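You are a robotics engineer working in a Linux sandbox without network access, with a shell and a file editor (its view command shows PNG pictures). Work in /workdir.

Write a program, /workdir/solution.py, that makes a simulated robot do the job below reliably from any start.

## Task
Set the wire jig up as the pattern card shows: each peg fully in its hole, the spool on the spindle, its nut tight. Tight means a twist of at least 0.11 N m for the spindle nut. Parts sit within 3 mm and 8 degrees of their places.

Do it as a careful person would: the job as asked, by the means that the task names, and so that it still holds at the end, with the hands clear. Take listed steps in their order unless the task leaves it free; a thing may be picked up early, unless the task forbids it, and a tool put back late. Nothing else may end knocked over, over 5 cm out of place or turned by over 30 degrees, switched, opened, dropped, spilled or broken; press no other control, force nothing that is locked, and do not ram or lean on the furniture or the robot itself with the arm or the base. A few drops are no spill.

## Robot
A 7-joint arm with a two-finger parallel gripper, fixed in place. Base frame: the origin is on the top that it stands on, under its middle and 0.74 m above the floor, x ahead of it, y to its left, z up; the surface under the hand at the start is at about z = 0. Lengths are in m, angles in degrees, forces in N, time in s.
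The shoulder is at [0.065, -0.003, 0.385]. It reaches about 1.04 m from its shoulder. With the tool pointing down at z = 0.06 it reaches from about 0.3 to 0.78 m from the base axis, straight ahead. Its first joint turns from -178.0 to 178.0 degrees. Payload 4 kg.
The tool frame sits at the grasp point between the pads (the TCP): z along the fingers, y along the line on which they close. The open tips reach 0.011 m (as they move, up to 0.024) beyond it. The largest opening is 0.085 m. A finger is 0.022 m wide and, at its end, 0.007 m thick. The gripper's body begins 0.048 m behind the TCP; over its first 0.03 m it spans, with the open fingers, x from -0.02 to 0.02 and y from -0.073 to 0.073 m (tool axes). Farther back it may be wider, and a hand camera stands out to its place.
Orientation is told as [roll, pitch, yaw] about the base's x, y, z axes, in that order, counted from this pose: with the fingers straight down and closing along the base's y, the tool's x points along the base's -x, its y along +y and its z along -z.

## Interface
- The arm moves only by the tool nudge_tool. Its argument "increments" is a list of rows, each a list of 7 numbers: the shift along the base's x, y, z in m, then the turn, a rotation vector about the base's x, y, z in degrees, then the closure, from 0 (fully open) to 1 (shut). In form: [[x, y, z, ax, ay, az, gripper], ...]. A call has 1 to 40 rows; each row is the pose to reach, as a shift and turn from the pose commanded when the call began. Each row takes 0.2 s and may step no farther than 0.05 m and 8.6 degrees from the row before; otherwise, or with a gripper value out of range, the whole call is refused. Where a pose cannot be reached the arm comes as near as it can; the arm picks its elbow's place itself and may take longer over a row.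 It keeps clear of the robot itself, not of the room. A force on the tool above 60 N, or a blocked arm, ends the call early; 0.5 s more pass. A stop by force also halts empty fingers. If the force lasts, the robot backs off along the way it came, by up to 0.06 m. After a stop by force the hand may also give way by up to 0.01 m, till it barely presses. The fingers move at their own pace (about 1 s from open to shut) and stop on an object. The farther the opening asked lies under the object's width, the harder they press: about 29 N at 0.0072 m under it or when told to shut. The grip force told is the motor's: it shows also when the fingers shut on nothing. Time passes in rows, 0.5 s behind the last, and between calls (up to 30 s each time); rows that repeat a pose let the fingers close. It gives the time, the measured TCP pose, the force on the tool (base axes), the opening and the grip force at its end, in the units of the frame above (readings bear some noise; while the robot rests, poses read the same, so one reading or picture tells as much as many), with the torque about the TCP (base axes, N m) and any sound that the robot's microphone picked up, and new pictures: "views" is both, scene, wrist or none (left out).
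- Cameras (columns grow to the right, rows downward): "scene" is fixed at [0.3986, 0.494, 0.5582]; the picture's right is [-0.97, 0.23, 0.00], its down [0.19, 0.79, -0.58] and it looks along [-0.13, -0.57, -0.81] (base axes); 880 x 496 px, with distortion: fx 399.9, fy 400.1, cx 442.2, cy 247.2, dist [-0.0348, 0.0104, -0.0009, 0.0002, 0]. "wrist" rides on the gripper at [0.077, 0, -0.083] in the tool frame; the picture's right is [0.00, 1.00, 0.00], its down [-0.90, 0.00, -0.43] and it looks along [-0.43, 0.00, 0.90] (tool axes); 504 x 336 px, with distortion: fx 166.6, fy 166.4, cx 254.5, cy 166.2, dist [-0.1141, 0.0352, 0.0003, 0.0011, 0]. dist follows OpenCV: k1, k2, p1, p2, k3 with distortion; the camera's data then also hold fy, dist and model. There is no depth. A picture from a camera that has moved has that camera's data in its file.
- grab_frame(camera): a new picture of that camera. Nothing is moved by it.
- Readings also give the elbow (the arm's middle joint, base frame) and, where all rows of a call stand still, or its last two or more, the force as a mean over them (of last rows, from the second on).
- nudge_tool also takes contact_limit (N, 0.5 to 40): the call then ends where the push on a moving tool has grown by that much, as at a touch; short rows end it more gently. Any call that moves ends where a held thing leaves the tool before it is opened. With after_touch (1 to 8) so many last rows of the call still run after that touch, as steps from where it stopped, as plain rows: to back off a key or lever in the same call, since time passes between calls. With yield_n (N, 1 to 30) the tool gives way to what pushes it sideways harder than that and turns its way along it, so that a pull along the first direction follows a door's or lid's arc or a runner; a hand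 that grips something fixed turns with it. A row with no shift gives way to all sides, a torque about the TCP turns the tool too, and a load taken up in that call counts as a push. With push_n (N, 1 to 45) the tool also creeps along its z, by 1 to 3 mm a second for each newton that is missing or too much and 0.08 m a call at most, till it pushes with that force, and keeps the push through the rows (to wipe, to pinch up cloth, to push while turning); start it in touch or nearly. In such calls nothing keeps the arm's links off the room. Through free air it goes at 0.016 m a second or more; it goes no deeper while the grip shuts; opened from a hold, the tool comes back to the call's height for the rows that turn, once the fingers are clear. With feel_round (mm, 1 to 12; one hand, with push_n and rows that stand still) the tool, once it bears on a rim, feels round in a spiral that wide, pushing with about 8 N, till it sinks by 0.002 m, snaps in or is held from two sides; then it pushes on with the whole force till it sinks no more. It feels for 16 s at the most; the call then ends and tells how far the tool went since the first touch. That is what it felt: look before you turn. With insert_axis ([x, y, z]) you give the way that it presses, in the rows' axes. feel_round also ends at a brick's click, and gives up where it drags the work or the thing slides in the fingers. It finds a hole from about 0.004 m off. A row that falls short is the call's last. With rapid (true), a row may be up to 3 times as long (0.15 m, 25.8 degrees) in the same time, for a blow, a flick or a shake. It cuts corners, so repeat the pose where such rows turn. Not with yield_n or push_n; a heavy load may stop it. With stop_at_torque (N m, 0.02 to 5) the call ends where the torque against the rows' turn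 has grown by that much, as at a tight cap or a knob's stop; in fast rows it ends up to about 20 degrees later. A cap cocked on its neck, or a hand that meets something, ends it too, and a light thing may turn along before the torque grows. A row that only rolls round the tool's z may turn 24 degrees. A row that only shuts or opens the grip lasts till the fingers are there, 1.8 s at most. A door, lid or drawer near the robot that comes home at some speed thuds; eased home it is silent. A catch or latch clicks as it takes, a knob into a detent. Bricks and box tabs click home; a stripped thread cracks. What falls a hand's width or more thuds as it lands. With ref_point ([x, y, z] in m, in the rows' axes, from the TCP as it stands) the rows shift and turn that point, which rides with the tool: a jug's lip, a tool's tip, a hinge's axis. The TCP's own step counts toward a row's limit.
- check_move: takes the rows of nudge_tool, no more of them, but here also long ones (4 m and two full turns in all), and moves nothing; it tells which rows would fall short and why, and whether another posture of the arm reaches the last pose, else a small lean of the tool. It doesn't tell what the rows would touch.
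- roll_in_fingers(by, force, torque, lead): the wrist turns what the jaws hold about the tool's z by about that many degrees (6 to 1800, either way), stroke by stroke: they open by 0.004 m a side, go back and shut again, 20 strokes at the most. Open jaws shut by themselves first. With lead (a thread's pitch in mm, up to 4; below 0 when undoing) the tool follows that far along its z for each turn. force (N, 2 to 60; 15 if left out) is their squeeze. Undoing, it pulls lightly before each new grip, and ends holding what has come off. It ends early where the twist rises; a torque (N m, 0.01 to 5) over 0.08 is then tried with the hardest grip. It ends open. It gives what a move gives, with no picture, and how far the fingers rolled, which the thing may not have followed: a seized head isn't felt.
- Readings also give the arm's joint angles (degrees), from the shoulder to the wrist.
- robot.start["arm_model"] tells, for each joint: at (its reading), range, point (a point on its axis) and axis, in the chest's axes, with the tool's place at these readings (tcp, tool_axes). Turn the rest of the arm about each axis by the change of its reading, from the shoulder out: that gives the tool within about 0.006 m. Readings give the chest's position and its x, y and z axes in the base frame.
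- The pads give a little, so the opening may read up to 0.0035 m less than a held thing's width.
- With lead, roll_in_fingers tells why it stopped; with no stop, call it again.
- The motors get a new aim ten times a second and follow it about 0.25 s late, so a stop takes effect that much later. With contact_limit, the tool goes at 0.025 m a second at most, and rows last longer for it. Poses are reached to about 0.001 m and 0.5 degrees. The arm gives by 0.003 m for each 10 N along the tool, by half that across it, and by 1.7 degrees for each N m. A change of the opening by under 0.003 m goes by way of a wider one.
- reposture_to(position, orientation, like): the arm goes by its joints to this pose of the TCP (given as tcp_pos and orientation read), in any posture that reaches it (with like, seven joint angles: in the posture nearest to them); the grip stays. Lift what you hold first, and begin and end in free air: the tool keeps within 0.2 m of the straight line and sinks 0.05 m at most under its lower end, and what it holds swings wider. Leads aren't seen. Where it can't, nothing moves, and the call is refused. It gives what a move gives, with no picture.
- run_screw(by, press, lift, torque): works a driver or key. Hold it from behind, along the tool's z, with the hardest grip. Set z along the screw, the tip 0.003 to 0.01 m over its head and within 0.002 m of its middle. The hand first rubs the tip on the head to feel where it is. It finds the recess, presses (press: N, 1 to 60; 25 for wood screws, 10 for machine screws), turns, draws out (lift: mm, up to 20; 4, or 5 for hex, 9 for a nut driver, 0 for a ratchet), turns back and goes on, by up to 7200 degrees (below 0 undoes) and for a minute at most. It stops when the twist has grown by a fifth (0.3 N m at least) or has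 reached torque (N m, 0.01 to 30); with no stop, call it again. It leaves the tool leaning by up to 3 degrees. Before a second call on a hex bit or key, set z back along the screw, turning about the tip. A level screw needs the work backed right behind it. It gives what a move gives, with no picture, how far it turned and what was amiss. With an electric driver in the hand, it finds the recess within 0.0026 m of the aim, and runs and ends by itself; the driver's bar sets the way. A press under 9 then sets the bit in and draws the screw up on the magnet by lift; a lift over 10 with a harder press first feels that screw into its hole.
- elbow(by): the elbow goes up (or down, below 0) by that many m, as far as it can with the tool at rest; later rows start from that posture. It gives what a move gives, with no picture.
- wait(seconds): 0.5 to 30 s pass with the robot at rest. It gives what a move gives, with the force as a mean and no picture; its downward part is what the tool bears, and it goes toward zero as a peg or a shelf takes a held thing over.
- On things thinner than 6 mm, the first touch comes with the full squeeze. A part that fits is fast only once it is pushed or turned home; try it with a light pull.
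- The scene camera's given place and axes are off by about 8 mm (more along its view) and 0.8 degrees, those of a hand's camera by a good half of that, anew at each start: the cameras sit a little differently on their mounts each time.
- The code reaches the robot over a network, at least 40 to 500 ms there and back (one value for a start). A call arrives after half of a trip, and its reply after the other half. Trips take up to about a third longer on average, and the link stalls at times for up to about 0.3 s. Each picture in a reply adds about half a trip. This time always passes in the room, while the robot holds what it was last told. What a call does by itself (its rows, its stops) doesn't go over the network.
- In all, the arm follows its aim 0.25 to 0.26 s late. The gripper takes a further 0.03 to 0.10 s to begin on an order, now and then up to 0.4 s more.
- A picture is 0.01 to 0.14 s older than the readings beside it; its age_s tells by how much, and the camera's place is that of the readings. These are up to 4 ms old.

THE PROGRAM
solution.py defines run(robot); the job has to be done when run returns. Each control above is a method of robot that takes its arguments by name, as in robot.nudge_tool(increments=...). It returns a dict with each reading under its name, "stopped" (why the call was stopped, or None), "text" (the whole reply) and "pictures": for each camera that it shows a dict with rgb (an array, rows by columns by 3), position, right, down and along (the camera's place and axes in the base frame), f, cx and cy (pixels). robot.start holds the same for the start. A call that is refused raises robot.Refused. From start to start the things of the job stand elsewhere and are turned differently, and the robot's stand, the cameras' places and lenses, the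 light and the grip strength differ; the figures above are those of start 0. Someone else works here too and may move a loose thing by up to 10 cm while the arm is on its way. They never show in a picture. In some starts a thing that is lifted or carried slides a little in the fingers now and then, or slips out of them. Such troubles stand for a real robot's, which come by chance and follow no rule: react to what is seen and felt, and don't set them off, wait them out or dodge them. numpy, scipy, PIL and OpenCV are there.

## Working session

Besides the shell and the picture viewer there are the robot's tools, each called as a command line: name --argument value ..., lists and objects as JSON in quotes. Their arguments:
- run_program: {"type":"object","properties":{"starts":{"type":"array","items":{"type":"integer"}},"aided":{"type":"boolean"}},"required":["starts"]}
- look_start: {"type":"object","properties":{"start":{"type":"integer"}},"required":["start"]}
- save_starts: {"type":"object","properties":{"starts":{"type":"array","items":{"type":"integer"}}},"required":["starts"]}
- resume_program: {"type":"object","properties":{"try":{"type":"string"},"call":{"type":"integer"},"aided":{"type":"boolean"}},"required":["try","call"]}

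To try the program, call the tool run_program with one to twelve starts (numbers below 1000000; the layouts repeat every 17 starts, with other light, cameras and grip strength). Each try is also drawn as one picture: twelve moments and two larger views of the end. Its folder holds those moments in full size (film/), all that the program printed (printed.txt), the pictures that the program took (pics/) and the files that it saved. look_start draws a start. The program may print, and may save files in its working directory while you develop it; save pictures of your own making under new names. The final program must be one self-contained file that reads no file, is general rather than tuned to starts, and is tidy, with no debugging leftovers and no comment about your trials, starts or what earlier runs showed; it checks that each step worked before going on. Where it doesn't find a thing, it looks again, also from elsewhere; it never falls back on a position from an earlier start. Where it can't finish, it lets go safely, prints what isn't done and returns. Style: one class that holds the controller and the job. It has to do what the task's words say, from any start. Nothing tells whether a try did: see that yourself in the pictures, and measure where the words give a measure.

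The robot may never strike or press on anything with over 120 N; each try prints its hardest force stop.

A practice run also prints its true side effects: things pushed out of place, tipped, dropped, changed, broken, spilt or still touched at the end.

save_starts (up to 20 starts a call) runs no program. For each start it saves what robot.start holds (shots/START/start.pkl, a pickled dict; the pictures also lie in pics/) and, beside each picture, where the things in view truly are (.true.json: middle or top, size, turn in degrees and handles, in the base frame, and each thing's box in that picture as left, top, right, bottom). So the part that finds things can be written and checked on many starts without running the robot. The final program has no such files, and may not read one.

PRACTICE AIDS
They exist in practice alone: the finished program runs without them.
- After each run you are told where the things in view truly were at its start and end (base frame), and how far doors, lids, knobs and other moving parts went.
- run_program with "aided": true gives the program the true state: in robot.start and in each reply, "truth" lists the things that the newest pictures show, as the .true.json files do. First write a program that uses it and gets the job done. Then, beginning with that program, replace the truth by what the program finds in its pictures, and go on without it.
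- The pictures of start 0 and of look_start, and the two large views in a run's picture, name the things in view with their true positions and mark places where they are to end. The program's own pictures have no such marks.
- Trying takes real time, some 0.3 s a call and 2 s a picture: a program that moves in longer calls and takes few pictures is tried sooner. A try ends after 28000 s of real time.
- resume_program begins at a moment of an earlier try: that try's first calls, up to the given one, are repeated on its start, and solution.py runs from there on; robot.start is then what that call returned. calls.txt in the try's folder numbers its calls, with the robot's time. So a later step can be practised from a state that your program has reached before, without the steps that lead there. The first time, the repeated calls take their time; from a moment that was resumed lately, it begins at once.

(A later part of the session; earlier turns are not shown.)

```bash
cd /workdir && cat src/p0_head.py src/p1_geometry.py
```

```text
"""Sets the wire jig up as its pattern card shows: pegs, spool and thumb nut.

The hand camera is calibrated on the jig's holes. Each part is measured from several sides just
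before it is picked, stood up in the hand if it lies or leans, and felt into its place.
Lengths are in m, angles in degrees, forces in N.
"""
from contextlib import suppress
from functools import lru_cache, partial
from itertools import chain, islice, product, takewhile
from types import SimpleNamespace as Record

import cv2
import numpy as np
from scipy import ndimage
from scipy.optimize import least_squares
from scipy.spatial.transform import Rotation

UP = np.array([0.0, 0.0, 1.0])
TOOL_DOWN = np.diag([-1.0, 1.0, -1.0])
WIDE = 0.0853                                   # the fingers' full opening
PAD_HALF, PAD_LENGTH = 0.011, 0.0375
LINK_RADIUS = 0.075                             # of the upper arm and forearm, with a margin
HIGH = 0.38                                     # a height at which the hand clears everything
ROUTE_HEIGHTS = (0.0, 0.10, 0.13, 0.17, 0.22, 0.28, 0.34)
CAMERA = np.array([0.077, 0.0, -0.083])         # the hand camera in the tool frame

# A part is a stack of rods (radius, from, to) along its axis, which points down once it is fitted.
PIN = (0.0023, 0.010, 0.021)
SHAPES = {
    "large former": [(0.014, -0.010, 0.010), PIN],
    "medium former": [(0.010, -0.010, 0.010), PIN],
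    "brass peg": [(0.006, -0.010, 0.010), PIN],
    "spool": [(0.027, -0.011, 0.011)],
    "nut": [(0.0125, -0.005, 0.005), (0.007, 0.005, 0.009)],
}
SIDE_GAP = 0.005                                # between each open finger and a part
PITCHES = sorted({sign * pitch for sign in (1, -1)                     # of a part between the pads
                  for pitch in (0, 10, 20, 30, 40, 45, 50, 55, 70, 90, 110, 125, 130, 135, 140, 150, 165, 180)})
WHITE, BLUE, BRASS = range(3)
PAINT = {"large former": WHITE, "spool": WHITE, "medium former": BLUE, "brass peg": BRASS, "nut": BRASS}
LIKELY = 0.36                                   # the score from which a sighting is taken for a part
ROUGH = 0.011                                   # the room kept round a part that is only sighted
PATIENCE, SEARCHES = 14, 7                      # setbacks, and searches, in a row before a part is left out
RIM = 12                                        # points compared along each edge of an outline
PEGS = ("large former", "medium former", "brass peg")

# The jig's frame: the middle hole on the plate's top, x from column A to G, y from row 7 to 1.
CELLS = [(column, row) for column in range(7) for row in range(7)]
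GRID = np.array([[column - 3, 3 - row, 0.0] for column, row in CELLS])
JIG_PITCH, PLATE_HALF, JIG_HEIGHT = 0.020, 0.080, 0.022
SPINDLE = np.array([0.115, 0.020, -0.012])      # its foot
SPINDLE_LENGTH = 0.036
SEATED = (-0.0075, 0.0025)                      # heights felt on a part that is home; the jig may rock
NUT_TORQUE, NUT_LEAD = 0.17, 0.001              # N m; m a turn

# The parts board's frame: its middle on the table, with the rails towards -x.
BOARD_HALF, BOARD_TOP, RAIL_TOP = np.array([0.290, 0.095]), 0.012, 0.026
WALLS = (0.68, 0.44)                            # the room's corner, in which the bench stands
RAILS = [((-0.277, y - 0.0115), (-0.107, y + 0.0115)) for y in (-0.052, 0.0, 0.052)]

# The card's frame: the middle dot of its drawing, x to the right, y up its face.
CARD_PITCH, CARD_LEAN, CARD_MIDDLE = 0.0318, 30.0, 0.1185
CARD_LOW, CARD_HIGH = np.array([-0.144, -0.132]), np.array([0.276, 0.167])


# ---------------------------------------------------------------- geometry

def dot(a, b):
    return np.einsum("...i,...i->...", a, b)[..., None]


def unit(v):
    return v / np.maximum(np.sqrt(dot(v, v)), 1e-12)


def turn(vector):
    """The rotation matrix of a rotation vector."""
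    return cv2.Rodrigues(np.radians(np.asarray(vector, float)))[0]


def turn_between(start, end):
    """The rotation vector that takes one orientation to another."""
    return Rotation.from_matrix(end @ np.swapaxes(start, -1, -2)).as_rotvec(degrees=True)


def angle(a, b):
    return np.degrees(np.arccos(np.clip(np.sum(unit(a) * unit(b), axis=-1), -1, 1)))


def axes_along(z):
    """Some right-handed axes whose third one is z."""
    x = unit(np.cross(np.where(np.abs(z[..., 2:]) < 0.9, UP, [1.0, 0, 0]), z))
    return np.stack([x, np.cross(z, x), z], axis=-1)


def frame(p, R):
    return Record(p=np.array(p, float), R=np.array(R, float))


def to_world(pose, points):
    return np.asarray(points) @ pose.R.T + pose.p


def to_local(pose, points):
    return (np.asarray(points) - pose.p) @ pose.R


def mesh(*ranges):
    """All combinations of the given coordinates, one point a row."""
    return np.stack(np.meshgrid(*ranges, indexing="ij"), axis=-1).reshape(-1, len(ranges))


def box(pose, low, high, margin=0.0):
    low, high = np.array(low), np.array(high)
    return Record(p=to_world(pose, (low + high) / 2), R=pose.R, half=(high - low) / 2, round=False,
                  margin=margin)


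def rod(origin, axis, radius, start, end, margin=0.0):
    return Record(p=origin + axis * (start + end) / 2, R=axes_along(axis), round=True, margin=margin,
                  half=np.array([radius, radius, (end - start) / 2]))


def width_of(kind):
    return 2 * SHAPES[kind][0][0]


def part_solids(part, margin=0.0):
    return [rod(part.p, part.axis, *piece, margin) for piece in SHAPES[part.kind]]


def gap_to(solid, points):
    """The signed distance of points from a box or rod."""
    local = solid.R.T @ (points.reshape(-1, 3) - solid.p).T
    if solid.round:
        local = np.stack([np.sqrt(local[0] ** 2 + local[1] ** 2), local[2]])
    excess = np.abs(local) - solid.half[-len(local):, None]
    gap = np.sqrt(np.sum(np.maximum(excess, 0) ** 2, axis=0)) + np.minimum(excess.max(axis=0), 0)
    return gap.reshape(points.shape[:-1])


def gap_to_any(solids, points):
    """The distance of points from the table or the nearest of the solids' margins."""
    return np.min([points[..., 2]] + [gap_to(solid, points) - solid.margin for solid in solids], axis=0)


def clearance(points, solids, far=0.03):
    """The least distance, up to `far`, of a set of points from the table and the solids' margins."""
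    low, high = points.min(axis=0), points.max(axis=0)
    least = min(far, low[2])
    for solid in solids:
        extent = np.abs(solid.R) @ solid.half + max(least + solid.margin, 0)
        if np.all(solid.p + extent > low) and np.all(solid.p - extent < high):
            least = min(least, gap_to(solid, points).min() - solid.margin)
    return least


def hidden(eye, points, solids):
    """Which points lie behind one of the boxes as seen from eye."""
    blocked = np.zeros(points.shape[:-1], bool)
    for solid in solids:
        start = to_local(solid, eye)
        step = to_local(solid, points) - start + 1e-12
        a, b = (-solid.half - start) / step, (solid.half - start) / step
        enter, leave = np.minimum(a, b).max(axis=-1), np.maximum(a, b).min(axis=-1)
        blocked |= (enter < leave) & (enter < 0.995) & (leave > 0)
    return blocked


def raised(pose, shift):
    return frame(pose.p + shift, pose.R)


def swung(pose, pivot, degrees, sunk=0.0):
    """A pose turned clockwise about a pivot's z axis, and lowered along it."""
    R = turn(-degrees * pivot.R[:, 2])
    return frame(pivot.p + R @ (pose.p - pivot.p) - pivot.R[:, 2] * sunk, R @ pose.R)


def rows_needed(start, end, step=0.042, twist=7.2):
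    return max(np.linalg.norm(end.p - start.p) / step, np.linalg.norm(turn_between(start.R, end.R)) / twist, 1e-6)


def between(start, end, *limits):
    """Evenly spaced poses after start and up to end, no farther apart than the limits."""
    count, twist = np.ceil(rows_needed(start, end, *limits)), turn_between(start.R, end.R)
    return [frame(start.p + (end.p - start.p) * k, turn(twist * k) @ start.R) for k in np.arange(1, count + 1) / count]


def skin(low, high, spacing):
    """Points on the faces of an axis-parallel box."""
    points = mesh(*[np.linspace(a, b, int(np.ceil((b - a) / spacing)) + 1) for a, b in zip(low, high)])
    return points[np.any(np.isclose(points, low) | np.isclose(points, high), axis=1)]


def tube(radius, start, end, spacing):
    """Points on the side of a rod along z."""
    around = np.linspace(0, 2 * np.pi, max(8, int(2 * np.pi * radius / spacing)), endpoint=False)
    a, z = mesh(around, np.linspace(start, end, int((end - start) / spacing) + 2)).T
    return np.c_[radius * np.cos(a), radius * np.sin(a), z]


def part_points(part):
    points = np.vstack([tube(*piece, 0.004) for piece in SHAPES[part.kind]])
    return to_world(frame(part.p, axes_along(part.axis)), points)


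def fingertip(opening):
    """How far the tips reach beyond the TCP: the fingers swing on links."""
    return np.sqrt(0.057 ** 2 - (opening / 2 - 0.005) ** 2) - 0.0328


@lru_cache(maxsize=None)
def hand_pieces(opening):
    """Convex pieces of the fingers and of the rest of the hand, as points in the tool frame."""
    tip, y = fingertip(opening), opening / 2
    finger = [skin((-PAD_HALF, y, tip - PAD_LENGTH), (PAD_HALF, y + 0.007, tip), 0.0037),
              skin((-0.008, y + 0.007, tip - PAD_LENGTH), (0.008, y + 0.013, tip - 0.005), 0.006),
              skin((-0.015, y, tip - 0.056), (0.015, y + 0.028, tip - 0.038), 0.008),
              skin((-0.019, y / 2 + 0.003, tip - 0.078), (0.019, min(y + 0.044, 0.074), tip - 0.054), 0.01)]
    body = [skin((-0.020, -0.074, -0.100), (0.020, 0.074, -0.050), 0.012),
            skin((0.062, -0.016, -0.118), (0.095, 0.016, -0.082), 0.009),
            skin((-0.057, -0.016, -0.125), (-0.030, 0.016, -0.084), 0.009),
            skin((0.030, -0.048, -0.172), (0.082, 0.048, -0.136), 0.018),
            tube(0.039, -0.200, -0.100, 0.016), tube(0.052, -0.360, -0.215, 0.03)]
    return finger + [piece * [1, -1, 1] for piece in finger], body


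@lru_cache(maxsize=None)
def hand_points(opening):
    fingers, body = hand_pieces(opening)
    return np.vstack(fingers), np.vstack(body)


def jig_solids(jig):
    foot = to_world(jig, SPINDLE)
    return [box(jig, (-PLATE_HALF, -PLATE_HALF, -0.012), (PLATE_HALF, PLATE_HALF, 0)),
            box(jig, (-0.083, -0.083, -JIG_HEIGHT), (0.150, 0.083, -0.012)),
            rod(foot, jig.R[:, 2], 0.0045, 0, SPINDLE_LENGTH)]


def board_solids(board):
    return [box(board, (*-BOARD_HALF, 0), (*BOARD_HALF, BOARD_TOP))] + [
        box(board, (*low, BOARD_TOP), (*high, RAIL_TOP)) for low, high in RAILS]


def wall_solids(board):
    return [box(board, (WALLS[0], -2, -1), (2, 2, 2)), box(board, (-2, WALLS[1], -1), (2, 2, 2))]


def card_solid(card):
    return box(card, (*CARD_LOW, -0.2), (*CARD_HIGH, 0), margin=0.004)


def stand_solids():
    base = frame(np.zeros(3), np.eye(3))
    return [box(base, (-0.09, -0.145, 0), (0.13, 0.22, 0.105), margin=0.01),
            rod(np.array([0.06, 0, 0]), UP, 0.05, 0, 0.45, margin=0.02),
            rod(np.array([-0.055, 0.15, 0]), UP, 0.03, 0, 1.0, margin=0.02)]


# ---------------------------------------------------------------- cameras

def make_view(picture, mount=np.zeros(9), opening=None):
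    """A picture with its camera model. `mount` corrects the camera's place, turn and lens."""
    u, _, vt = np.linalg.svd(np.array([picture["right"], picture["down"], picture["along"]]).T)
    view = Record(rgb=np.asarray(picture["rgb"], np.float32), told=frame(picture["position"], u @ vt),
                  lens=np.array([picture["f"], picture.get("fy", picture["f"]), picture["cx"], picture["cy"]]),
                  dist=np.array(picture.get("dist", np.zeros(5)), float), opening=opening, maps={})
    remount(view, mount)
    view.free = np.ones(view.rgb.shape[:2], np.float32)
    if opening is not None:
        view.free -= hand_mask(view, round(opening, 3))
    return view


def remount(view, mount):
    view.p, view.R = to_world(view.told, mount[:3]), view.told.R @ turn(mount[3:6])
    view.focal, view.centre = view.lens[:2] * (1 + mount[6]), view.lens[2:] + mount[7:9]
    return view


def project(view, points):
    """The pixels at which points appear; those far out of sight land far outside the picture."""
    p, R = view.p.astype(points.dtype), view.R.astype(points.dtype)
    x, y, depth = R.T @ (points.reshape(-1, 3) - p).T
    x, y = (np.clip(across / np.maximum(depth, 1e-4), -5, 5) for across in (x, y))
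    k1, k2, p1, p2, k3, fx, fy, cx, cy = np.r_[view.dist, view.focal, view.centre].tolist()
    r2 = x * x + y * y
    k = 1 + r2 * (k1 + r2 * (k2 + r2 * k3)) + 2 * (p1 * y + p2 * x)
    return np.stack([(x * k + p2 * r2) * fx + cx, (y * k + p1 * r2) * fy + cy], axis=-1).reshape(*points.shape[:-1], 2)


def hand_mask(view, opening):
    """Where the hand covers its own camera's picture, with a margin."""
    tilt = np.radians(25.5)
    mounted = np.array([[0, -np.cos(tilt), -np.sin(tilt)], [1, 0, 0], [0, -np.sin(tilt), np.cos(tilt)]])
    camera = Record(p=CAMERA, R=mounted, dist=view.dist, focal=view.lens[:2], centre=view.lens[2:])
    shift = to_local(view.told, view.p)
    camera.p, camera.R = CAMERA + mounted @ shift, mounted @ view.told.R.T @ view.R
    fingers, body = hand_pieces(opening)
    mask = np.zeros(view.rgb.shape[:2], np.uint8)
    for piece in fingers + body[:1]:
        pixels = np.clip(project(camera, piece), -2000, 2000).astype(np.int32)
        cv2.fillConvexPoly(mask, cv2.convexHull(pixels), 1)
    return cv2.dilate(mask, np.ones((7, 7), np.uint8))


def sample(image, pixels):
    """An image's values at any array of pixel positions; zero outside of it."""
    flat = pixels.reshape(-1, 2).astype(np.float32)
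    padded = np.vstack([flat, np.zeros((-len(flat) % 512, 2), np.float32)]).reshape(-1, 512, 2)
    values = cv2.remap(image, padded, None, cv2.INTER_LINEAR, borderMode=cv2.BORDER_CONSTANT)
    return values.reshape(-1, *image.shape[2:])[:len(flat)].reshape(*pixels.shape[:-1], *image.shape[2:])


def sheet(pose, low, high, step):
    """A grid of points in a frame's x-y plane, indexed [x, y]."""
    x, y = (np.arange(a, b + step / 2, step) for a, b in zip(low, high))
    return to_world(pose, mesh(x, y, [0.0])).reshape(len(x), len(y), 3)
```

```bash
cd /workdir && cat src/p2_scene.py
```

```text
# ---------------------------------------------------------------- finding the fixed things

def ramp(values, low, high):
    return np.clip((values - low) / (high - low), 0, 1).astype(np.float32)


def tones(view):
    """Each pixel's log brightness, its green against red, and its green against blue."""
    if "tones" not in view.maps:
        red, green, blue = np.moveaxis(np.log(cv2.GaussianBlur(view.rgb, (0, 0), 0.6) + 4), 2, 0)
        view.maps["tones"] = np.dstack([green, green - red, green - blue])
    return view.maps["tones"]


def overlay(views, points, measure, solids=()):
    """The mean of a measure of the pictures at points in space, and how many pictures show each."""
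    total = count = np.zeros(points.shape[:-1], np.float32)
    for view in views:
        pixels = project(view, points)
        seen = sample(view.free, pixels) * ~hidden(view.p, points, solids)
        total, count = total + seen * sample(measure(view), pixels), count + seen
    return (total / np.maximum(count, 0.5)).astype(np.float32), count


def best_placing(layers, pose, points, size, turns):
    """Slides and turns stencils over maps of a frame's sheet; gives the best score and its frame."""
    step = np.linalg.norm(points[1, 0] - points[0, 0])
    span = np.arange(-int(size / step), int(size / step) + 1, dtype=np.float32) * step
    offsets = mesh(span, span).reshape(len(span), len(span), 2)
    best = -np.inf, None
    for spin in (turn(degrees * UP) for degrees in turns):
        local = offsets @ spin[:2, :2].astype(np.float32)
        score = sum(cv2.filter2D(values, -1, stencil(local).astype(np.float32), borderType=cv2.BORDER_CONSTANT)
                    for values, stencil in layers) * step ** 2
        if score.max() > best[0]:
            best = score.max(), frame(points[np.unravel_index(score.argmax(), score.shape)], pose.R @ spin)
    return best


def inside(points, low, high, blur=0.003):
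    """One within a rectangle and zero outside of it, with a soft edge."""
    (left, front), (right, back), x, y = low, high, points[..., 0], points[..., 1]
    depth = np.minimum(np.minimum(x - left, right - x), np.minimum(y - front, back - y))
    return ramp(depth, -blur / 2, blur / 2)


def felt(view):
    """One on the board's green felt, a little below zero on wood."""
    _, against_red, against_blue = np.moveaxis(tones(view), 2, 0)
    return (ramp(against_red, 0.08, 0.2) * ramp(against_blue, -0.05, 0.05)
            - 0.3 * ramp(-against_red, -0.03, 0.05) * ramp(against_blue, 0.2, 0.3))


def find_board(views, near=None):
    """The parts board's frame, from anywhere on the bench or close to an earlier guess; or None."""
    def stencil(points):
        rails = sum(inside(points, low, high) for low, high in RAILS)
        return 2 * (inside(points, 0.003 - BOARD_HALF, BOARD_HALF - 0.003) - rails) - inside(
            points, -0.03 - BOARD_HALF, BOARD_HALF + 0.03)

    searches = [(0.002, 0.35, np.arange(-3, 3.1, 0.3))]
    if near is None:
        near, searches = frame([0.45, 0, 0], np.eye(3)), [(0.008, 0.8, range(0, 360, 3))] + searches
    near = frame(near.p + UP * BOARD_TOP, near.R)
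    for step, size, turns in searches:
        points = sheet(near, (-size, -size), (size, size), step)
        score, near = best_placing([(overlay(views, points, felt)[0], stencil)], near, points, 0.345, turns)
    return frame(near.p * [1, 1, 0], near.R) if score > 0.025 else None


def neutral(view):
    """One on white, grey and black; zero on wood, felt, brass and blue."""
    _, against_red, against_blue = np.moveaxis(tones(view), 2, 0)
    return ramp(-np.abs(against_red + 0.02), -0.2, -0.12) * ramp(-np.abs(against_blue - 0.05), -0.25, -0.17)


def dots(brightness, step, size):
    """How much darker than all around them the spots of up to the given size are, in a rectified map."""
    width = int(size / step) | 1
    closed = cv2.morphologyEx(brightness, cv2.MORPH_CLOSE, cv2.getStructuringElement(cv2.MORPH_ELLIPSE, (width, width)))
    return closed - brightness


def lattice(points, pitch, blur):
    """A stencil of seven by seven dots, with a ring around each that cancels it."""
    nearest = np.clip(np.round(points[..., :2] / pitch), -3, 3) * pitch
    spread = np.sum((points[..., :2] - nearest) ** 2, axis=-1) / (2 * blur ** 2)
    return np.exp(-spread) - 0.25 * np.exp(-spread / 4)


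def measure_dots(view, pose, pitch, size, solids=()):
    """The lattice places (in the pose's frame) whose dots show plainly, and the pixels of their middles."""
    step = pitch / 40
    around = sheet(frame(np.zeros(3), np.eye(3)), (-14 * step,) * 2, (14 * step,) * 2, step)
    radius = np.linalg.norm(around, axis=-1)
    places, pixels = [], []
    for place in GRID * pitch:
        middle = place
        for _ in range(3):
            patch = project(view, to_world(pose, middle + around))
            level = sample(tones(view)[..., 0], patch)
            rim = (radius > 1.15 * size) & (radius < 1.45 * size)
            slope = np.linalg.lstsq(np.c_[around[rim][:, :2], np.ones(rim.sum())], level[rim], rcond=None)[0]
            dark = around[..., :2] @ slope[:2] + slope[2] - level
            depth = dark[radius < size].max()
            weight = np.maximum(dark - 0.3 * depth, 0) * (radius < 1.15 * size) + 1e-9
            middle = middle + np.tensordot(weight, around, 2) / weight.sum()
        if (depth > 0.12 and dark[rim].std() < 0.2 * depth and sample(view.free, patch).min() > 0.99
                and np.linalg.norm(middle - place) < 0.3 * pitch and not hidden(view.p, to_world(pose, middle), solids)):
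            places.append(place)
            pixels.append(project(view, to_world(pose, middle)))
    return np.array(places).reshape(-1, 3), np.array(pixels).reshape(-1, 2)


def nudged(pose, change):
    return frame(to_world(pose, change[:3]), pose.R @ turn(change[3:6]))


def fit_dots(sightings, pose, mount=None):
    """Fits a frame, and the camera's mount if one is given, to (view, places, pixels) sightings.

    Returns the frame, the mount and each sighting's median miss in pixels.
    """
    scale = np.array([1e-3] * 3 + [0.3] * 3 + [1e-3] * 3 + [0.3] * 3 + [0.003, 0.5, 0.5])

    def misses(x):
        x = x * scale[:len(x)]
        return [project(view if mount is None else remount(view, x[6:]), to_world(nudged(pose, x), places)) - pixels
                for view, places, pixels in sightings]

    start = np.zeros(6) if mount is None else np.r_[np.zeros(6), mount] / scale
    x = least_squares(lambda x: np.r_[np.vstack(misses(x)).ravel(), 0.03 * x[6:], 0.01 * x[:6]], start,
                      loss="soft_l1", f_scale=0.3).x
    errors = [np.median(np.linalg.norm(miss, axis=1)) for miss in misses(x)]
    x *= scale[:len(x)]
    return nudged(pose, x), x[6:], errors


def find_jig(view, near, reach, turns, solids=()):
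    """The jig's frame and the sighting of its holes in one picture, searching round a guess; or None."""
    def plate(points):
        return 2 * inside(points, -half, half) - inside(points, -half - 0.015, half + 0.015)

    def tab(points):
        return inside(points, (0.085, -0.07), (0.14, 0.07))

    pose, half = near, np.full(2, PLATE_HALF)
    for step, span, spins in ((0.004, reach, turns), (0.0015, 0.025, np.arange(-5, 5.1, 1))):
        points = sheet(pose, (-0.16 - span,) * 2, (0.16 + span,) * 2, step)
        grey, seen = overlay([view], points, neutral, solids)
        level = sample(tones(view)[..., 0], project(view, points))
        light = ramp(level - np.median(tones(view)[..., 0][view.free > 0]), -0.75, -0.55)
        layers = [(grey * light - 0.5 * (1 - grey * light) * seen.astype(np.float32), plate), (grey * (1 - light), tab)]
        if step < 0.002:
            holes = np.minimum(dots(level, step, 0.011), 0.4) * cv2.erode(seen.astype(np.float32), np.ones((7, 7)))
            layers.append((150 * holes, lambda local: lattice(local, JIG_PITCH, 0.0022)))
        pose = best_placing(layers, pose, points, 0.175, spins)[1]
    for _ in range(2):
        sighting = (view, *measure_dots(view, pose, JIG_PITCH, 0.0045, solids))
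        if len(sighting[1]) < 14:
            return None
        pose, _, errors = fit_dots([sighting], pose)
    return (pose, sighting) if errors[0] < 0.5 and angle(pose.R[:, 2], UP) < 20 else None


def card_frame(board, x, y, yaw):
    return frame(to_world(board, [x, y, CARD_MIDDLE]), board.R @ turn(yaw * UP) @ turn([90 - CARD_LEAN, 0, 0]))


def panel_edges(view, card):
    """How much lighter the paper is than the drawing's grey panel, across the panel's two sides."""
    pairs = mesh([3.35, -3.35, 3.76, -3.76], np.arange(-2.5, 3), [0.0]).reshape(2, 2, -1, 3) * CARD_PITCH
    pixels = project(view, to_world(card, pairs))
    panel, paper = sample(tones(view)[..., 0], pixels)
    return np.median((paper - panel) * (sample(view.free, pixels).min(axis=0) > 0.99), axis=1)


def find_card(view, board):
    """The frame of the card, which leans behind the board, from the dots of its drawing; or None."""
    level = tones(view)[..., 0]
    ring = [np.roll(level, (round(4 * np.sin(a)), round(4 * np.cos(a))), (0, 1)) for a in np.arange(12) * np.pi / 6]
    spots = cv2.GaussianBlur(np.clip(np.min(ring, axis=0) - level, 0, 0.3) * view.free, (0, 0), 1.2)
    shifts, best = np.arange(-0.22, 0.12, 0.003), (-1, None)
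    for y, yaw in product(np.arange(0.14, 0.33, 0.003), np.arange(-24, 25, 1.5)):
        poses = card_frame(board, 0, y, yaw)
        points = to_world(poses, GRID * CARD_PITCH) + shifts[:, None, None] * board.R[:, 0]
        score = np.sqrt(sample(spots, project(view, points))).sum(axis=1)
        best = max(best, (score.max(), (shifts[score.argmax()], y, yaw)))
    pose = card_frame(board, *best[1])
    for _ in range(2):
        sighting = (view, *measure_dots(view, pose, CARD_PITCH, 0.0065))
        if len(sighting[1]) < 18:
            return None
        pose, _, errors = fit_dots([sighting], pose)
        pose = max((raised(pose, pose.R[:, 0] * columns * CARD_PITCH) for columns in (0, -1, 1)),
                   key=lambda card: panel_edges(view, card).clip(-0.05, 0.05).sum())
    standing = abs(angle(pose.R[:, 1], UP) - CARD_LEAN) < 6 and abs(pose.p[2] - CARD_MIDDLE) < 0.014
    return pose if errors[0] < 0.5 and standing and panel_edges(view, pose).min() > 0.02 else None


def read_card(view, card):
    """The kind of peg that the drawing's discs ask for in each cell, or None if it isn't all legible."""
    def pixels(places, offsets):
        return project(view, to_world(card, places[:, None] + offsets))

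    places = GRID * CARD_PITCH
    rings, middles = (pixels(places, tube(radius, 0, 0, 0.003)) for radius in (0.009, 0.001))
    if sample(view.free, rings).min() < 0.99:
        return None
    panel = np.median(sample(tones(view), pixels(places, np.array([[0.5, 0.5, 0]]) * CARD_PITCH)), axis=0)
    pattern = {}
    for cell, inner, outer in zip(CELLS, *(np.median(sample(tones(view), at), axis=1) - panel for at in (middles, rings))):
        if inner[2] < -0.3:
            pattern[cell] = "medium former"
        elif inner[2] > 0.3 and outer[2] > 0.12:
            pattern[cell] = "brass peg"
        elif inner[0] > outer[0] - 0.07:
            pattern[cell] = "large former"
    large = np.array([cell for cell, kind in pattern.items() if kind == "large former"]).reshape(-1, 2)
    crowded = any(np.any(np.abs(large - cell).sum(axis=1) == 1) for cell in pattern)
    return pattern if pattern and not crowded else None
```

```bash
cd /workdir && cat src/p3_parts.py src/p4_grips.py
```

```text
# ---------------------------------------------------------------- finding the loose parts

def paints(view):
    """How white, blue, brassy and steely each pixel is, judged against the bench's wood."""
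    if "paints" not in view.maps:
        tone = tones(view)
        woody = (np.abs(tone[..., 2] - 0.43) < 0.17) & (np.abs(tone[..., 1] + 0.12) < 0.14) & (view.free > 0)
        wood = np.median(tone[woody], axis=0) if woody.sum() > 500 else np.array([5.1, -0.12, 0.43])
        light, against_red, against_blue = np.moveaxis(tone - wood, 2, 0)
        blue = ramp(-against_blue, 0.55, 0.8)
        steel = ramp(-against_blue, 0.08, 0.22) * ramp(-against_red, -0.36, -0.26) * (1 - blue)
        white = (steel * ramp(against_blue, -0.65, -0.5) * ramp(light, -1.2, -0.8)
                 * (1 - cv2.dilate(blue, np.ones((5, 5)))))
        view.maps["paints"] = np.dstack([white, blue, ramp(against_blue, 0.08, 0.3) * ramp(light, -2.0, -1.0), steel])
    return view.maps["paints"]


def sight_lines(view, every):
    """The direction in which every so manieth pixel looks."""
    height, width = view.free.shape
    pixels = mesh(np.arange(0.0, height, every), np.arange(0.0, width, every))[:, ::-1] + (every - 1) / 2
    flat = cv2.undistortPoints(((pixels - view.centre) / view.focal)[:, None], np.eye(3), view.dist)[:, 0]
    return unit(np.c_[flat, np.ones(len(flat))] @ view.R.T).reshape(-(-height // every), -1, 3)


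def backdrop_free(view, solids):
    """One where the picture shows neither the hand nor one of the solids."""
    rays = sight_lines(view, 2)
    covered = hidden(view.p, view.p + rays * view.p[2] / np.maximum(-rays[..., 2:], 0.1), solids).astype(np.uint8)
    covered = cv2.dilate(covered, np.ones((3, 3), np.uint8))
    return view.free * (1 - cv2.resize(covered, view.free.shape[::-1], interpolation=cv2.INTER_NEAREST))


def disc_mean(values, radius):
    span = np.arange(-int(radius) - 1, int(radius) + 2)
    disc = ramp(radius - np.hypot(*np.meshgrid(span, span)), -0.5, 0.5)
    return cv2.filter2D(values, -1, disc / disc.sum())


def spot_parts(views, pose, low, high, backdrops, blockers, kinds=SHAPES):
    """Rough sightings of parts over a patch of the bench, by the colours on which the pictures agree."""
    step, heights = 0.002, np.arange(0.006, 0.042, 0.004)
    ground = sheet(pose, low, high, step)
    images = [np.dstack([paints(view)[..., :3], np.ones_like(view.free)]) * backdrop_free(view, backdrops)[..., None]
              for view in views]
    scores = {kind: [] for kind in kinds}
    for height in heights:
        points = ground + UP * height
        total = sum(sample(image, project(view, points))
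                    * np.minimum((0.3 / np.linalg.norm(points - view.p, axis=-1, keepdims=True)) ** 2, 2).astype(np.float32)
                    for view, image in zip(views, images))
        colours = total[..., :3] / (total[..., 3:] + 0.3)
        vacant = np.all([gap_to(solid, points) > 0.002 for solid in blockers], axis=0)
        for kind, layers in scores.items():
            radius, paint = SHAPES[kind][0][0] / step, np.ascontiguousarray(colours[..., PAINT[kind]])
            near, far = radius + 1.5, radius + 4.5
            around = (disc_mean(paint, far) * far ** 2 - disc_mean(paint, near) * near ** 2) / (far ** 2 - near ** 2)
            layers.append((disc_mean(paint, radius * 0.95) - 1.4 * around) * vacant)
    sightings, found = [], []
    for kind, score in scores.items():
        best, level = np.max(score, axis=0), np.argmax(score, axis=0)
        peaks = np.argwhere((best == ndimage.maximum_filter(best, 5)) & (best > 0.22))
        sightings += [Record(kind=kind, p=ground[x, y] + UP * heights[level[x, y]], axis=-UP, margin=ROUGH,
                             score=best[x, y]) for x, y in peaks]
    for part in sorted(sightings, key=lambda part: -part.score):
        radius = SHAPES[part.kind][0][0]
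        discs = [project(view, to_world(frame(part.p, axes_along(unit(part.p - view.p))), tube(radius, 0, 0, 0.002)))
                 for view in views]
        left = sum(sample(image, 0.6 * disc + 0.4 * disc.mean(axis=0)).mean(axis=0) for image, disc in zip(images, discs))
        if left[PAINT[part.kind]] > 0.2 * (left[3] + 0.3) and not any(overlap(part, other) for other in found):
            found.append(part)
            for image, disc in zip(images, discs):
                grown = disc + (disc - disc.mean(axis=0)) * 0.006 / radius
                claimed = cv2.fillConvexPoly(np.zeros(image.shape[:2], np.uint8), grown.clip(-999, 1999).astype(np.int32), 1)
                image[claimed > 0, :3] = 0
    return found


def covered_places(sightings, jig, screens):
    """Places on the jig where something seems to hide the plate's holes or the dark base, the plainest first."""
    span, holes, votes, found = np.arange(-0.076, 0.077, 0.004), GRID * JIG_PITCH, 0, []
    places, ends = to_world(jig, mesh(span, span, [0.012])), to_world(jig, holes)
    for view, shown, _ in sightings:
        due = (sample(view.free, project(view, ends)) > 0.99) & ~hidden(view.p, ends, screens)
        plain = np.linalg.norm(holes[:, None] - shown, axis=2).min(axis=1) < 0.001
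        misses = np.linalg.norm(np.cross(places[:, None] - view.p, unit(ends - view.p)), axis=2)
        votes = votes + ramp(-misses, -0.017, -0.011) @ (due * np.where(plain, -1.5, 1)) / len(sightings)
    base = sheet(raised(jig, -0.012 * UP), (0.09, -0.076), (0.142, 0.076), 0.004)
    light, count = overlay([view for view, _, _ in sightings], base, lambda view: tones(view)[..., 0], screens)
    light = disc_mean(np.maximum(light - np.percentile(np.where(count > 0, light, 9), 20), 0), 2.5)
    places, votes = np.vstack([places, base.reshape(-1, 3) + 0.012 * UP]), np.r_[votes, light.ravel()]
    while len(found) < 6 and votes.max() > 0.25:
        found.append(places[votes.argmax()])
        votes = np.where(np.linalg.norm(places - found[-1], axis=1) < 0.02, 0, votes)
    return found


def overlap(part, other):
    """Whether two rough sightings claim the same place on the bench."""
    return np.linalg.norm((part.p - other.p)[:2]) < 0.4 * (width_of(part.kind) + width_of(other.kind)) + 0.002


def clash(part, other):
    """Whether two measured parts would take up the same room."""
    return min(gap_to(part_solids(a)[0], b.p) for a, b in ((part, other), (other, part))) < 0.003


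def outline(piece, eye, middles, axes):
    """A rod's edges as seen from eye, for many poses: points, outward normals and lengths.

    They come as the near face's far rim, its near rim, the far face's near rim, and the two sides.
    """
    radius, start, end = piece
    middles, half = (middles + axes * (start + end) / 2)[:, None], (end - start) / 2
    ray = unit(middles - eye)
    away = axes[:, None] * np.sign(dot(ray, axes[:, None]) + 1e-12)
    side = unit(np.cross(away, ray + 1e-9))
    back, arc = np.cross(side, away), np.float32((np.arange(RIM) + 0.5) * np.pi / RIM)[:, None]
    rim = np.cos(arc) * side + np.sin(arc) * back
    normal = np.cross(np.cos(arc) * back - np.sin(arc) * side, ray)
    length = np.sqrt(dot(normal, normal))[..., 0] * radius * np.pi / RIM
    normal = unit(normal) * np.sign(dot(normal, rim))
    flank = np.resize(np.float32([1, -1]), (RIM, 1)) * side
    height = arc * 2 / np.pi - 1
    points = [radius * rim - half * away, -radius * rim - half * away, half * away - radius * rim,
              radius * flank + half * height * away]
    lengths = [length] * 3 + [np.broadcast_to(dot(ray, back)[..., 0] * 4 * half / RIM, length.shape)]
    return (middles[:, None] + np.stack(points, axis=1), np.stack([normal, -normal, -normal, flank], axis=1),
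            np.stack(lengths, axis=1))


def likeness(kind, views, middles, axes):
    """How well each of many poses of a part explains the edges and colours in the pictures."""
    head, total = SHAPES[kind][0], 0.0
    framed = np.float32([1, 1, 1, 0] if kind == "spool" else [1, 0, 1, 1])[:, None]
    sharp = np.float32([1, 1, 1, 0] if kind == "spool" else [1, 0.6, 1, 1])[:, None]
    middles, axes = np.float32(middles), np.float32(axes)
    for view in views:
        def edges(piece):
            points, normals, lengths = outline(piece, np.float32(view.p), middles, axes)
            pixels = project(view, points)
            outward = project(view, points + 0.0008 * normals) - pixels
            step = sample(view.cues, pixels - outward) - sample(view.cues, pixels + outward)
            change = np.sqrt(dot(step[..., :3], step[..., :3]))[..., 0]
            return points, pixels, outward, lengths * sample(view.free, pixels), change, step[..., 3]

        _, pixels, outward, lengths, change, colour = edges(head)
        inner, faint = sample(view.paint, pixels - 3 * outward), sample(view.faint, pixels)
        edge = change / (change + 0.25 - 0.19 * faint * inner)
        colour += inner - sample(view.paint, pixels + 3 * outward)
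        colour = colour * sample(view.plain, pixels) + (inner - 0.6) * faint
        score = np.sum(lengths * (sharp * (edge - 0.15) + 0.4 * framed * colour), axis=(1, 2))
        for piece in SHAPES[kind][1:]:
            points, pixels, outward, lengths, change, _ = edges(piece)
            edge = change / (change + 0.25)
            ray = unit(points - np.float32(view.p))
            beyond, slope = dot(points - middles[:, None, None], axes[:, None, None]), dot(ray, axes[:, None, None])
            crossing = points - ray * (beyond - head[2]) / np.maximum(slope, 1e-3) - (middles + axes * head[2])[:, None, None]
            shown = np.where(slope > 0, ramp(np.sqrt(dot(crossing, crossing)) - head[0], 0, 0.001), 1)[..., 0]
            shown *= ~hidden(view.p, middles + axes * (piece[1] + piece[2]) / 2, view.screens)[:, None, None]
            if piece is PIN:
                lit = ramp(axes[:, 2], -0.4, -0.1)[:, None, None]
                edge -= 0.6 * lit * (1 - sample(view.steel, pixels - 2 * outward))
            score += np.sum((lengths * shown * (edge - 0.2))[:, [0, 2, 3]], axis=(1, 2))
        total = total + score
    return total / (len(views) * (2 * np.pi * head[0] + 2 * (head[2] - head[1])))


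def resting_gap(kind, middles, axes, supports):
    """How far each of many poses of a part hovers over (or, below zero, sinks into) what could bear it."""
    rims = np.vstack([tube(radius, start, end, max(radius / 2, 0.005)) for radius, start, end in SHAPES[kind]])
    points = middles[:, None] + rims @ np.swapaxes(axes_along(axes), 1, 2)
    return gap_to_any(supports, points).min(axis=1)


def climb(score, middles, axes, shifts, tilts, rounds, keep, random):
    """Improves many poses by shrinking random steps, dropping the worse ones as it goes."""
    values = score(middles, axes)
    for k in range(rounds):
        order = np.argsort(-values)[:max(keep, int(len(values) * 0.8))]
        middles, axes, values = middles[order], axes[order], values[order]
        tries, shrink = max(2, 160 // len(values)), 0.07 ** (k / rounds)
        noise = random.normal(size=(2, tries, len(values), 3)) * random.uniform(0, 1.5, (2, tries, len(values), 1)) * shrink
        moved, turned = middles + noise[0] * shifts, unit(axes + noise[1] * tilts)
        trial = score(moved.reshape(-1, 3), turned.reshape(-1, 3)).reshape(tries, -1)
        pick = trial.argmax(axis=0), np.arange(len(values))
        better = (trial[pick] > values)[:, None]
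        middles, axes = np.where(better, moved[pick], middles), np.where(better, turned[pick], axes)
        values = np.maximum(values, trial[pick])
    return values.max(), middles[values.argmax()], axes[values.argmax()]


def prepare(views, kind, backdrops, screens):
    """Readies pictures for a kind of part. Against a backdrop, a white part shows by faint edges alone."""
    for view in views:
        view.paint, view.steel = paints(view)[..., PAINT[kind]].copy(), paints(view)[..., 3].copy()
        view.cues = np.dstack([tones(view) * np.float32([0.6, 1.2, 1.0]), view.paint])
        view.plain, view.screens = backdrop_free(view, backdrops), screens
        view.faint = (view.free - view.plain) * (PAINT[kind] == WHITE)


def label_side(middle, axis, views):
    """Above zero if the spool's pink label is on the face that the axis points to, else below."""
    radius, _, half = SHAPES["spool"][0]
    vote = 0.0
    for view in views:
        facing = axis @ unit(view.p - middle)
        face = frame(middle + axis * half * np.sign(facing), axes_along(axis))
        rings = [project(view, to_world(face, tube(share * radius, 0, 0, 0.002))) for share in (0.45, 0.82)]
        label, rim = (np.median(sample(tones(view)[..., 1], ring)) for ring in rings)
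        vote += facing * abs(facing) * (rim - label - 0.08) * sample(view.free, np.vstack(rings)).mean() ** 4
    return vote


def fit_part(guess, views, supports, backdrops, jig, spread=0.003):
    """A part's pose from close pictures. It is taken to stand, lie flat or sit in a hole where that fits as well."""
    kind, random = guess.kind, np.random.default_rng(0)
    supports = [solid for solid in supports if gap_to(solid, guess.p) < 0.045]
    prepare(views, kind, backdrops, [solid for solid in supports if not solid.round])

    def score(middles, axes):
        gap = resting_gap(kind, middles, axes, supports)
        return likeness(kind, views, middles, axes) - 40 * np.maximum(np.abs(gap) - 0.0015, 0)

    axes = unit(random.normal(size=(400, 3)))
    best = climb(score, guess.p + random.normal(size=axes.shape) * spread, axes, 0.003, 0.3, 24, 6, random)
    radius, top, bottom = SHAPES[kind][0][0], -SHAPES[kind][0][1], SHAPES[kind][-1][2]
    floors = {0.0} | {round(solid.p[2] + solid.half[2], 4) for solid in supports if not solid.round and solid.R[2, 2] > 0.9999}
    level = np.array([1.0, 1.0, 0.0])
    options = [best, climb(score, np.tile(best[1], (12, 1)), np.tile(-best[2], (12, 1)), 0.001, 0.1, 8, 3, random)]
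    for floor, (height, axis) in product(floors, ((bottom, -UP), (top, UP), (radius, None))):
        if abs(floor + height - best[1][2]) < 0.008:
            middles = best[1] * level + UP * (floor + height) + random.normal(size=(24, 3)) * level * 0.002
            axes = unit(random.normal(size=(24, 3)) * level) if axis is None else np.tile(axis, (24, 1))
            value, *pose = climb(score, middles, axes, 0.002 * level, 0.3 * level * (axis is None), 12, 3, random)
            options.append((value * 1.08, *pose))
    seats = to_world(jig, GRID * JIG_PITCH + UP * top)
    seats = np.repeat(seats[np.linalg.norm(seats - best[1], axis=1) < 0.02], 6, axis=0)
    if kind in PEGS and len(seats):
        value, *pose = climb(partial(likeness, kind, views), seats, np.tile(-jig.R[:, 2], (len(seats), 1)),
                             0.0007, 0, 8, 3, random)
        options.append((value * 1.08, *pose))
    value, middle, axis = max(options, key=lambda option: option[0])
    if kind == "spool" and label_side(middle, axis, views) > 0:
        axis = -axis
    return Record(kind=kind, p=middle, axis=axis, margin=0.0015, score=value)


def seen_at(part, views, backdrops):
    """How well pictures show a part at, or within a little of, its supposed pose."""
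    prepare(views, part.kind, backdrops, [])
    middles = part.p + mesh(*[np.arange(-0.002, 0.0021, 0.001)] * 3)
    return likeness(part.kind, views, middles, np.tile(part.axis, (len(middles), 1))).max()


def slide_of(part, view, ways):
    """How far a held part has plainly slid in the fingers along one of the given directions."""
    view = Record(**{**vars(view), "free": np.ones_like(view.free)})
    prepare([view], part.kind, [], [])
    shifts = np.vstack([np.arange(-0.0015, 0.012, 0.0005)[:, None] * way for way in ways])
    scores = likeness(part.kind, [view], part.p + shifts, np.tile(part.axis, (len(shifts), 1)))
    plain = scores.max() > scores[np.linalg.norm(shifts, axis=1) < 0.0016].max() + 0.16
    return shifts[scores.argmax()] * plain


# ---------------------------------------------------------------- places and grips

def make_spot(name, kind, floor, entry=0.0, rest=0.0, spare=0.0, lean=60.5, tilt=0, **where):
    """A place for a part: a named slot on the jig, or a nameless one on the table.

    The part bears on the rim `entry` above its place and, once in, comes to rest `rest` above it. The
    fingers have room down to `floor` below its middle, and may leave it `spare` short of home. The
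    hand may `lean` so far. At a `tilt` of 0 the part stands, at 90 it lies, at 180 it is upside down.
    """
    return Record(name=name, kind=kind, floor=floor, entry=entry, rest=rest, spare=spare, lean=lean, tilt=tilt,
                  filled=False, tight=False, grip=None, **where)


def make_slots(pattern):
    """Where each part belongs, in the jig's frame and in the order of work."""
    cells = sorted(pattern, key=lambda cell: np.hypot(cell[0] - 3, cell[1] - 3))
    pegs = [make_spot(f"{pattern[column, row]} in {'ABCDEFG'[column]}{row + 1}", pattern[column, row], 0.010,
                      entry=0.011, spare=0.005, place=GRID[CELLS.index((column, row))] * JIG_PITCH + UP * 0.010)
            for column, row in cells]
    spool = make_spot("spool on the spindle", "spool", 0.011, entry=SPINDLE_LENGTH, place=SPINDLE + UP * 0.011)
    nut = make_spot("nut tight on the spindle", "nut", 0.0065, entry=0.0125, rest=0.0065, lean=20.5,
                    place=SPINDLE + UP * 0.0325)
    return pegs + [spool, nut]


def pitch_of(axis):
    """The angle by which an axis in the tool frame leans from the fingers towards the camera."""
    return np.degrees(np.arctan2(axis[0], axis[2]))


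def grip_for(part, R, skew=0.0):
    """A part as the fingers would hold it at an orientation, once they have turned it by `skew` on the table.

    They hold it by its sides or, if its axis lies along their closing line, by its ends.
    """
    axis, pieces = turn(skew * UP) @ part.axis @ R, SHAPES[part.kind]
    by_ends = abs(axis[1]) > 0.7
    axis = unit(axis * ([0, 1, 0] if by_ends else [1, 0, 1]))
    p = -axis * (pieces[0][1] + pieces[-1][2]) / 2 * by_ends
    span = np.abs((part_points(part) - part.p) @ R[:, 1] + p[1]).max()
    return Record(kind=part.kind, p=p, axis=axis, down=-UP @ R, by_ends=by_ends, opening=2 * (span + SIDE_GAP),
                  width=pieces[-1][2] - pieces[0][1] if by_ends else width_of(part.kind))


def lean_for(grip, spot):
    """How far the hand must lean about its closing line to set a gripped part down at a spot."""
    if grip.by_ends:
        return -pitch_of(grip.down) if spot.tilt == 90 else 90.0
    return np.copysign(spot.tilt, pitch_of(grip.axis)) - pitch_of(grip.axis)


def overreach(grip, middles, spot):
    """How much too far down the fingertips reach when a part, held at these places, is home."""
    down = turn([0, -lean_for(grip, spot), 0])[:, 2]
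    return PAD_HALF * abs(down[0]) + fingertip(grip.width) * down[2] - middles @ down - spot.floor + 0.002


def best_place(grip, part, R, spot, solids):
    """The merit and the place (in the tool frame) at which a part sits best between the pads; or None."""
    _, start, end = SHAPES[part.kind][0]
    tip = fingertip(grip.width)
    across = [0.0] if spot.rest else np.arange(-0.015, 0.0151, 0.001)
    middles = grip.p + mesh(across, [0.0], tip + np.arange(-0.018, 0.006, 0.001))
    line = middles[:, None] + np.linspace(start, end, 21)[:, None] * grip.axis
    depth = np.minimum(PAD_HALF - np.abs(line[..., 0]), tip - line[..., 2])
    hold = (end - start) * ramp(depth, 0.002 * grip.by_ends, 0.005).mean(axis=1) / (1 + 2 * grip.by_ends)
    short = overreach(grip, middles, spot)
    usable = (hold > 0.0018) & (short <= spot.spare + 0.001 * (not spot.name))
    if not usable.any():
        return None
    middles, hold, short, y = middles[usable], hold[usable], short[usable], grip.opening / 2 + 0.007
    ends = np.vstack([skin((-PAD_HALF, grip.width / 2, tip - 0.012), (PAD_HALF, y, tip), 0.006),
                      skin((-0.008, y, tip - 0.02), (0.008, y + 0.006, tip - 0.005), 0.008)])
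    points = part.p + (np.vstack([ends, ends * [1, -1, 1]]) - middles[:, None]) @ R.T
    gap = gap_to_any(solids, points).min(axis=1)
    merit = (np.minimum(hold, 0.7 * (end - start)) + np.minimum(gap, 0.002) + 0.3 * np.minimum(gap, 0.006)
             - 0.3 * np.maximum(short, 0) - 0.15 * np.abs(middles[:, 0]))
    merit = np.where(gap > 0.001, merit, -np.inf)
    return (1000 * merit.max(), middles[merit.argmax()]) if gap.max() > 0.001 else None


def fits(pose, opening, solids):
    """The clearance of the hand at an opening; its body counts as a little larger."""
    fingers, body = hand_points(round(opening, 3))
    return min(clearance(to_world(pose, fingers), solids), clearance(to_world(pose, body), solids) - 0.004)


def hand_turns(part, awkward):
    """Yields (orientation, skew) of the hand round a part; for an awkward one also skewed and by its ends."""
    tilt = angle(part.axis, -UP)
    for skew in (0, 15, -15, 30, -30) if awkward and abs(tilt - 90) < 15 else (0,):
        axes = axes_along(turn(skew * UP) @ part.axis)
        for roll in np.arange(0, 360, 7.5 if 20 < tilt < 160 else 15):
            rolled = axes @ turn(roll * UP)
            turns = [turn([0, pitch, 0]) for pitch in PITCHES] + [turn([90, 0, 0]), turn([-90, 0, 0])] * (awkward and abs(skew) < 20)
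            yield from ((rolled @ R, skew) for R in turns if angle((rolled @ R)[:, 2], -UP) < 62)
```

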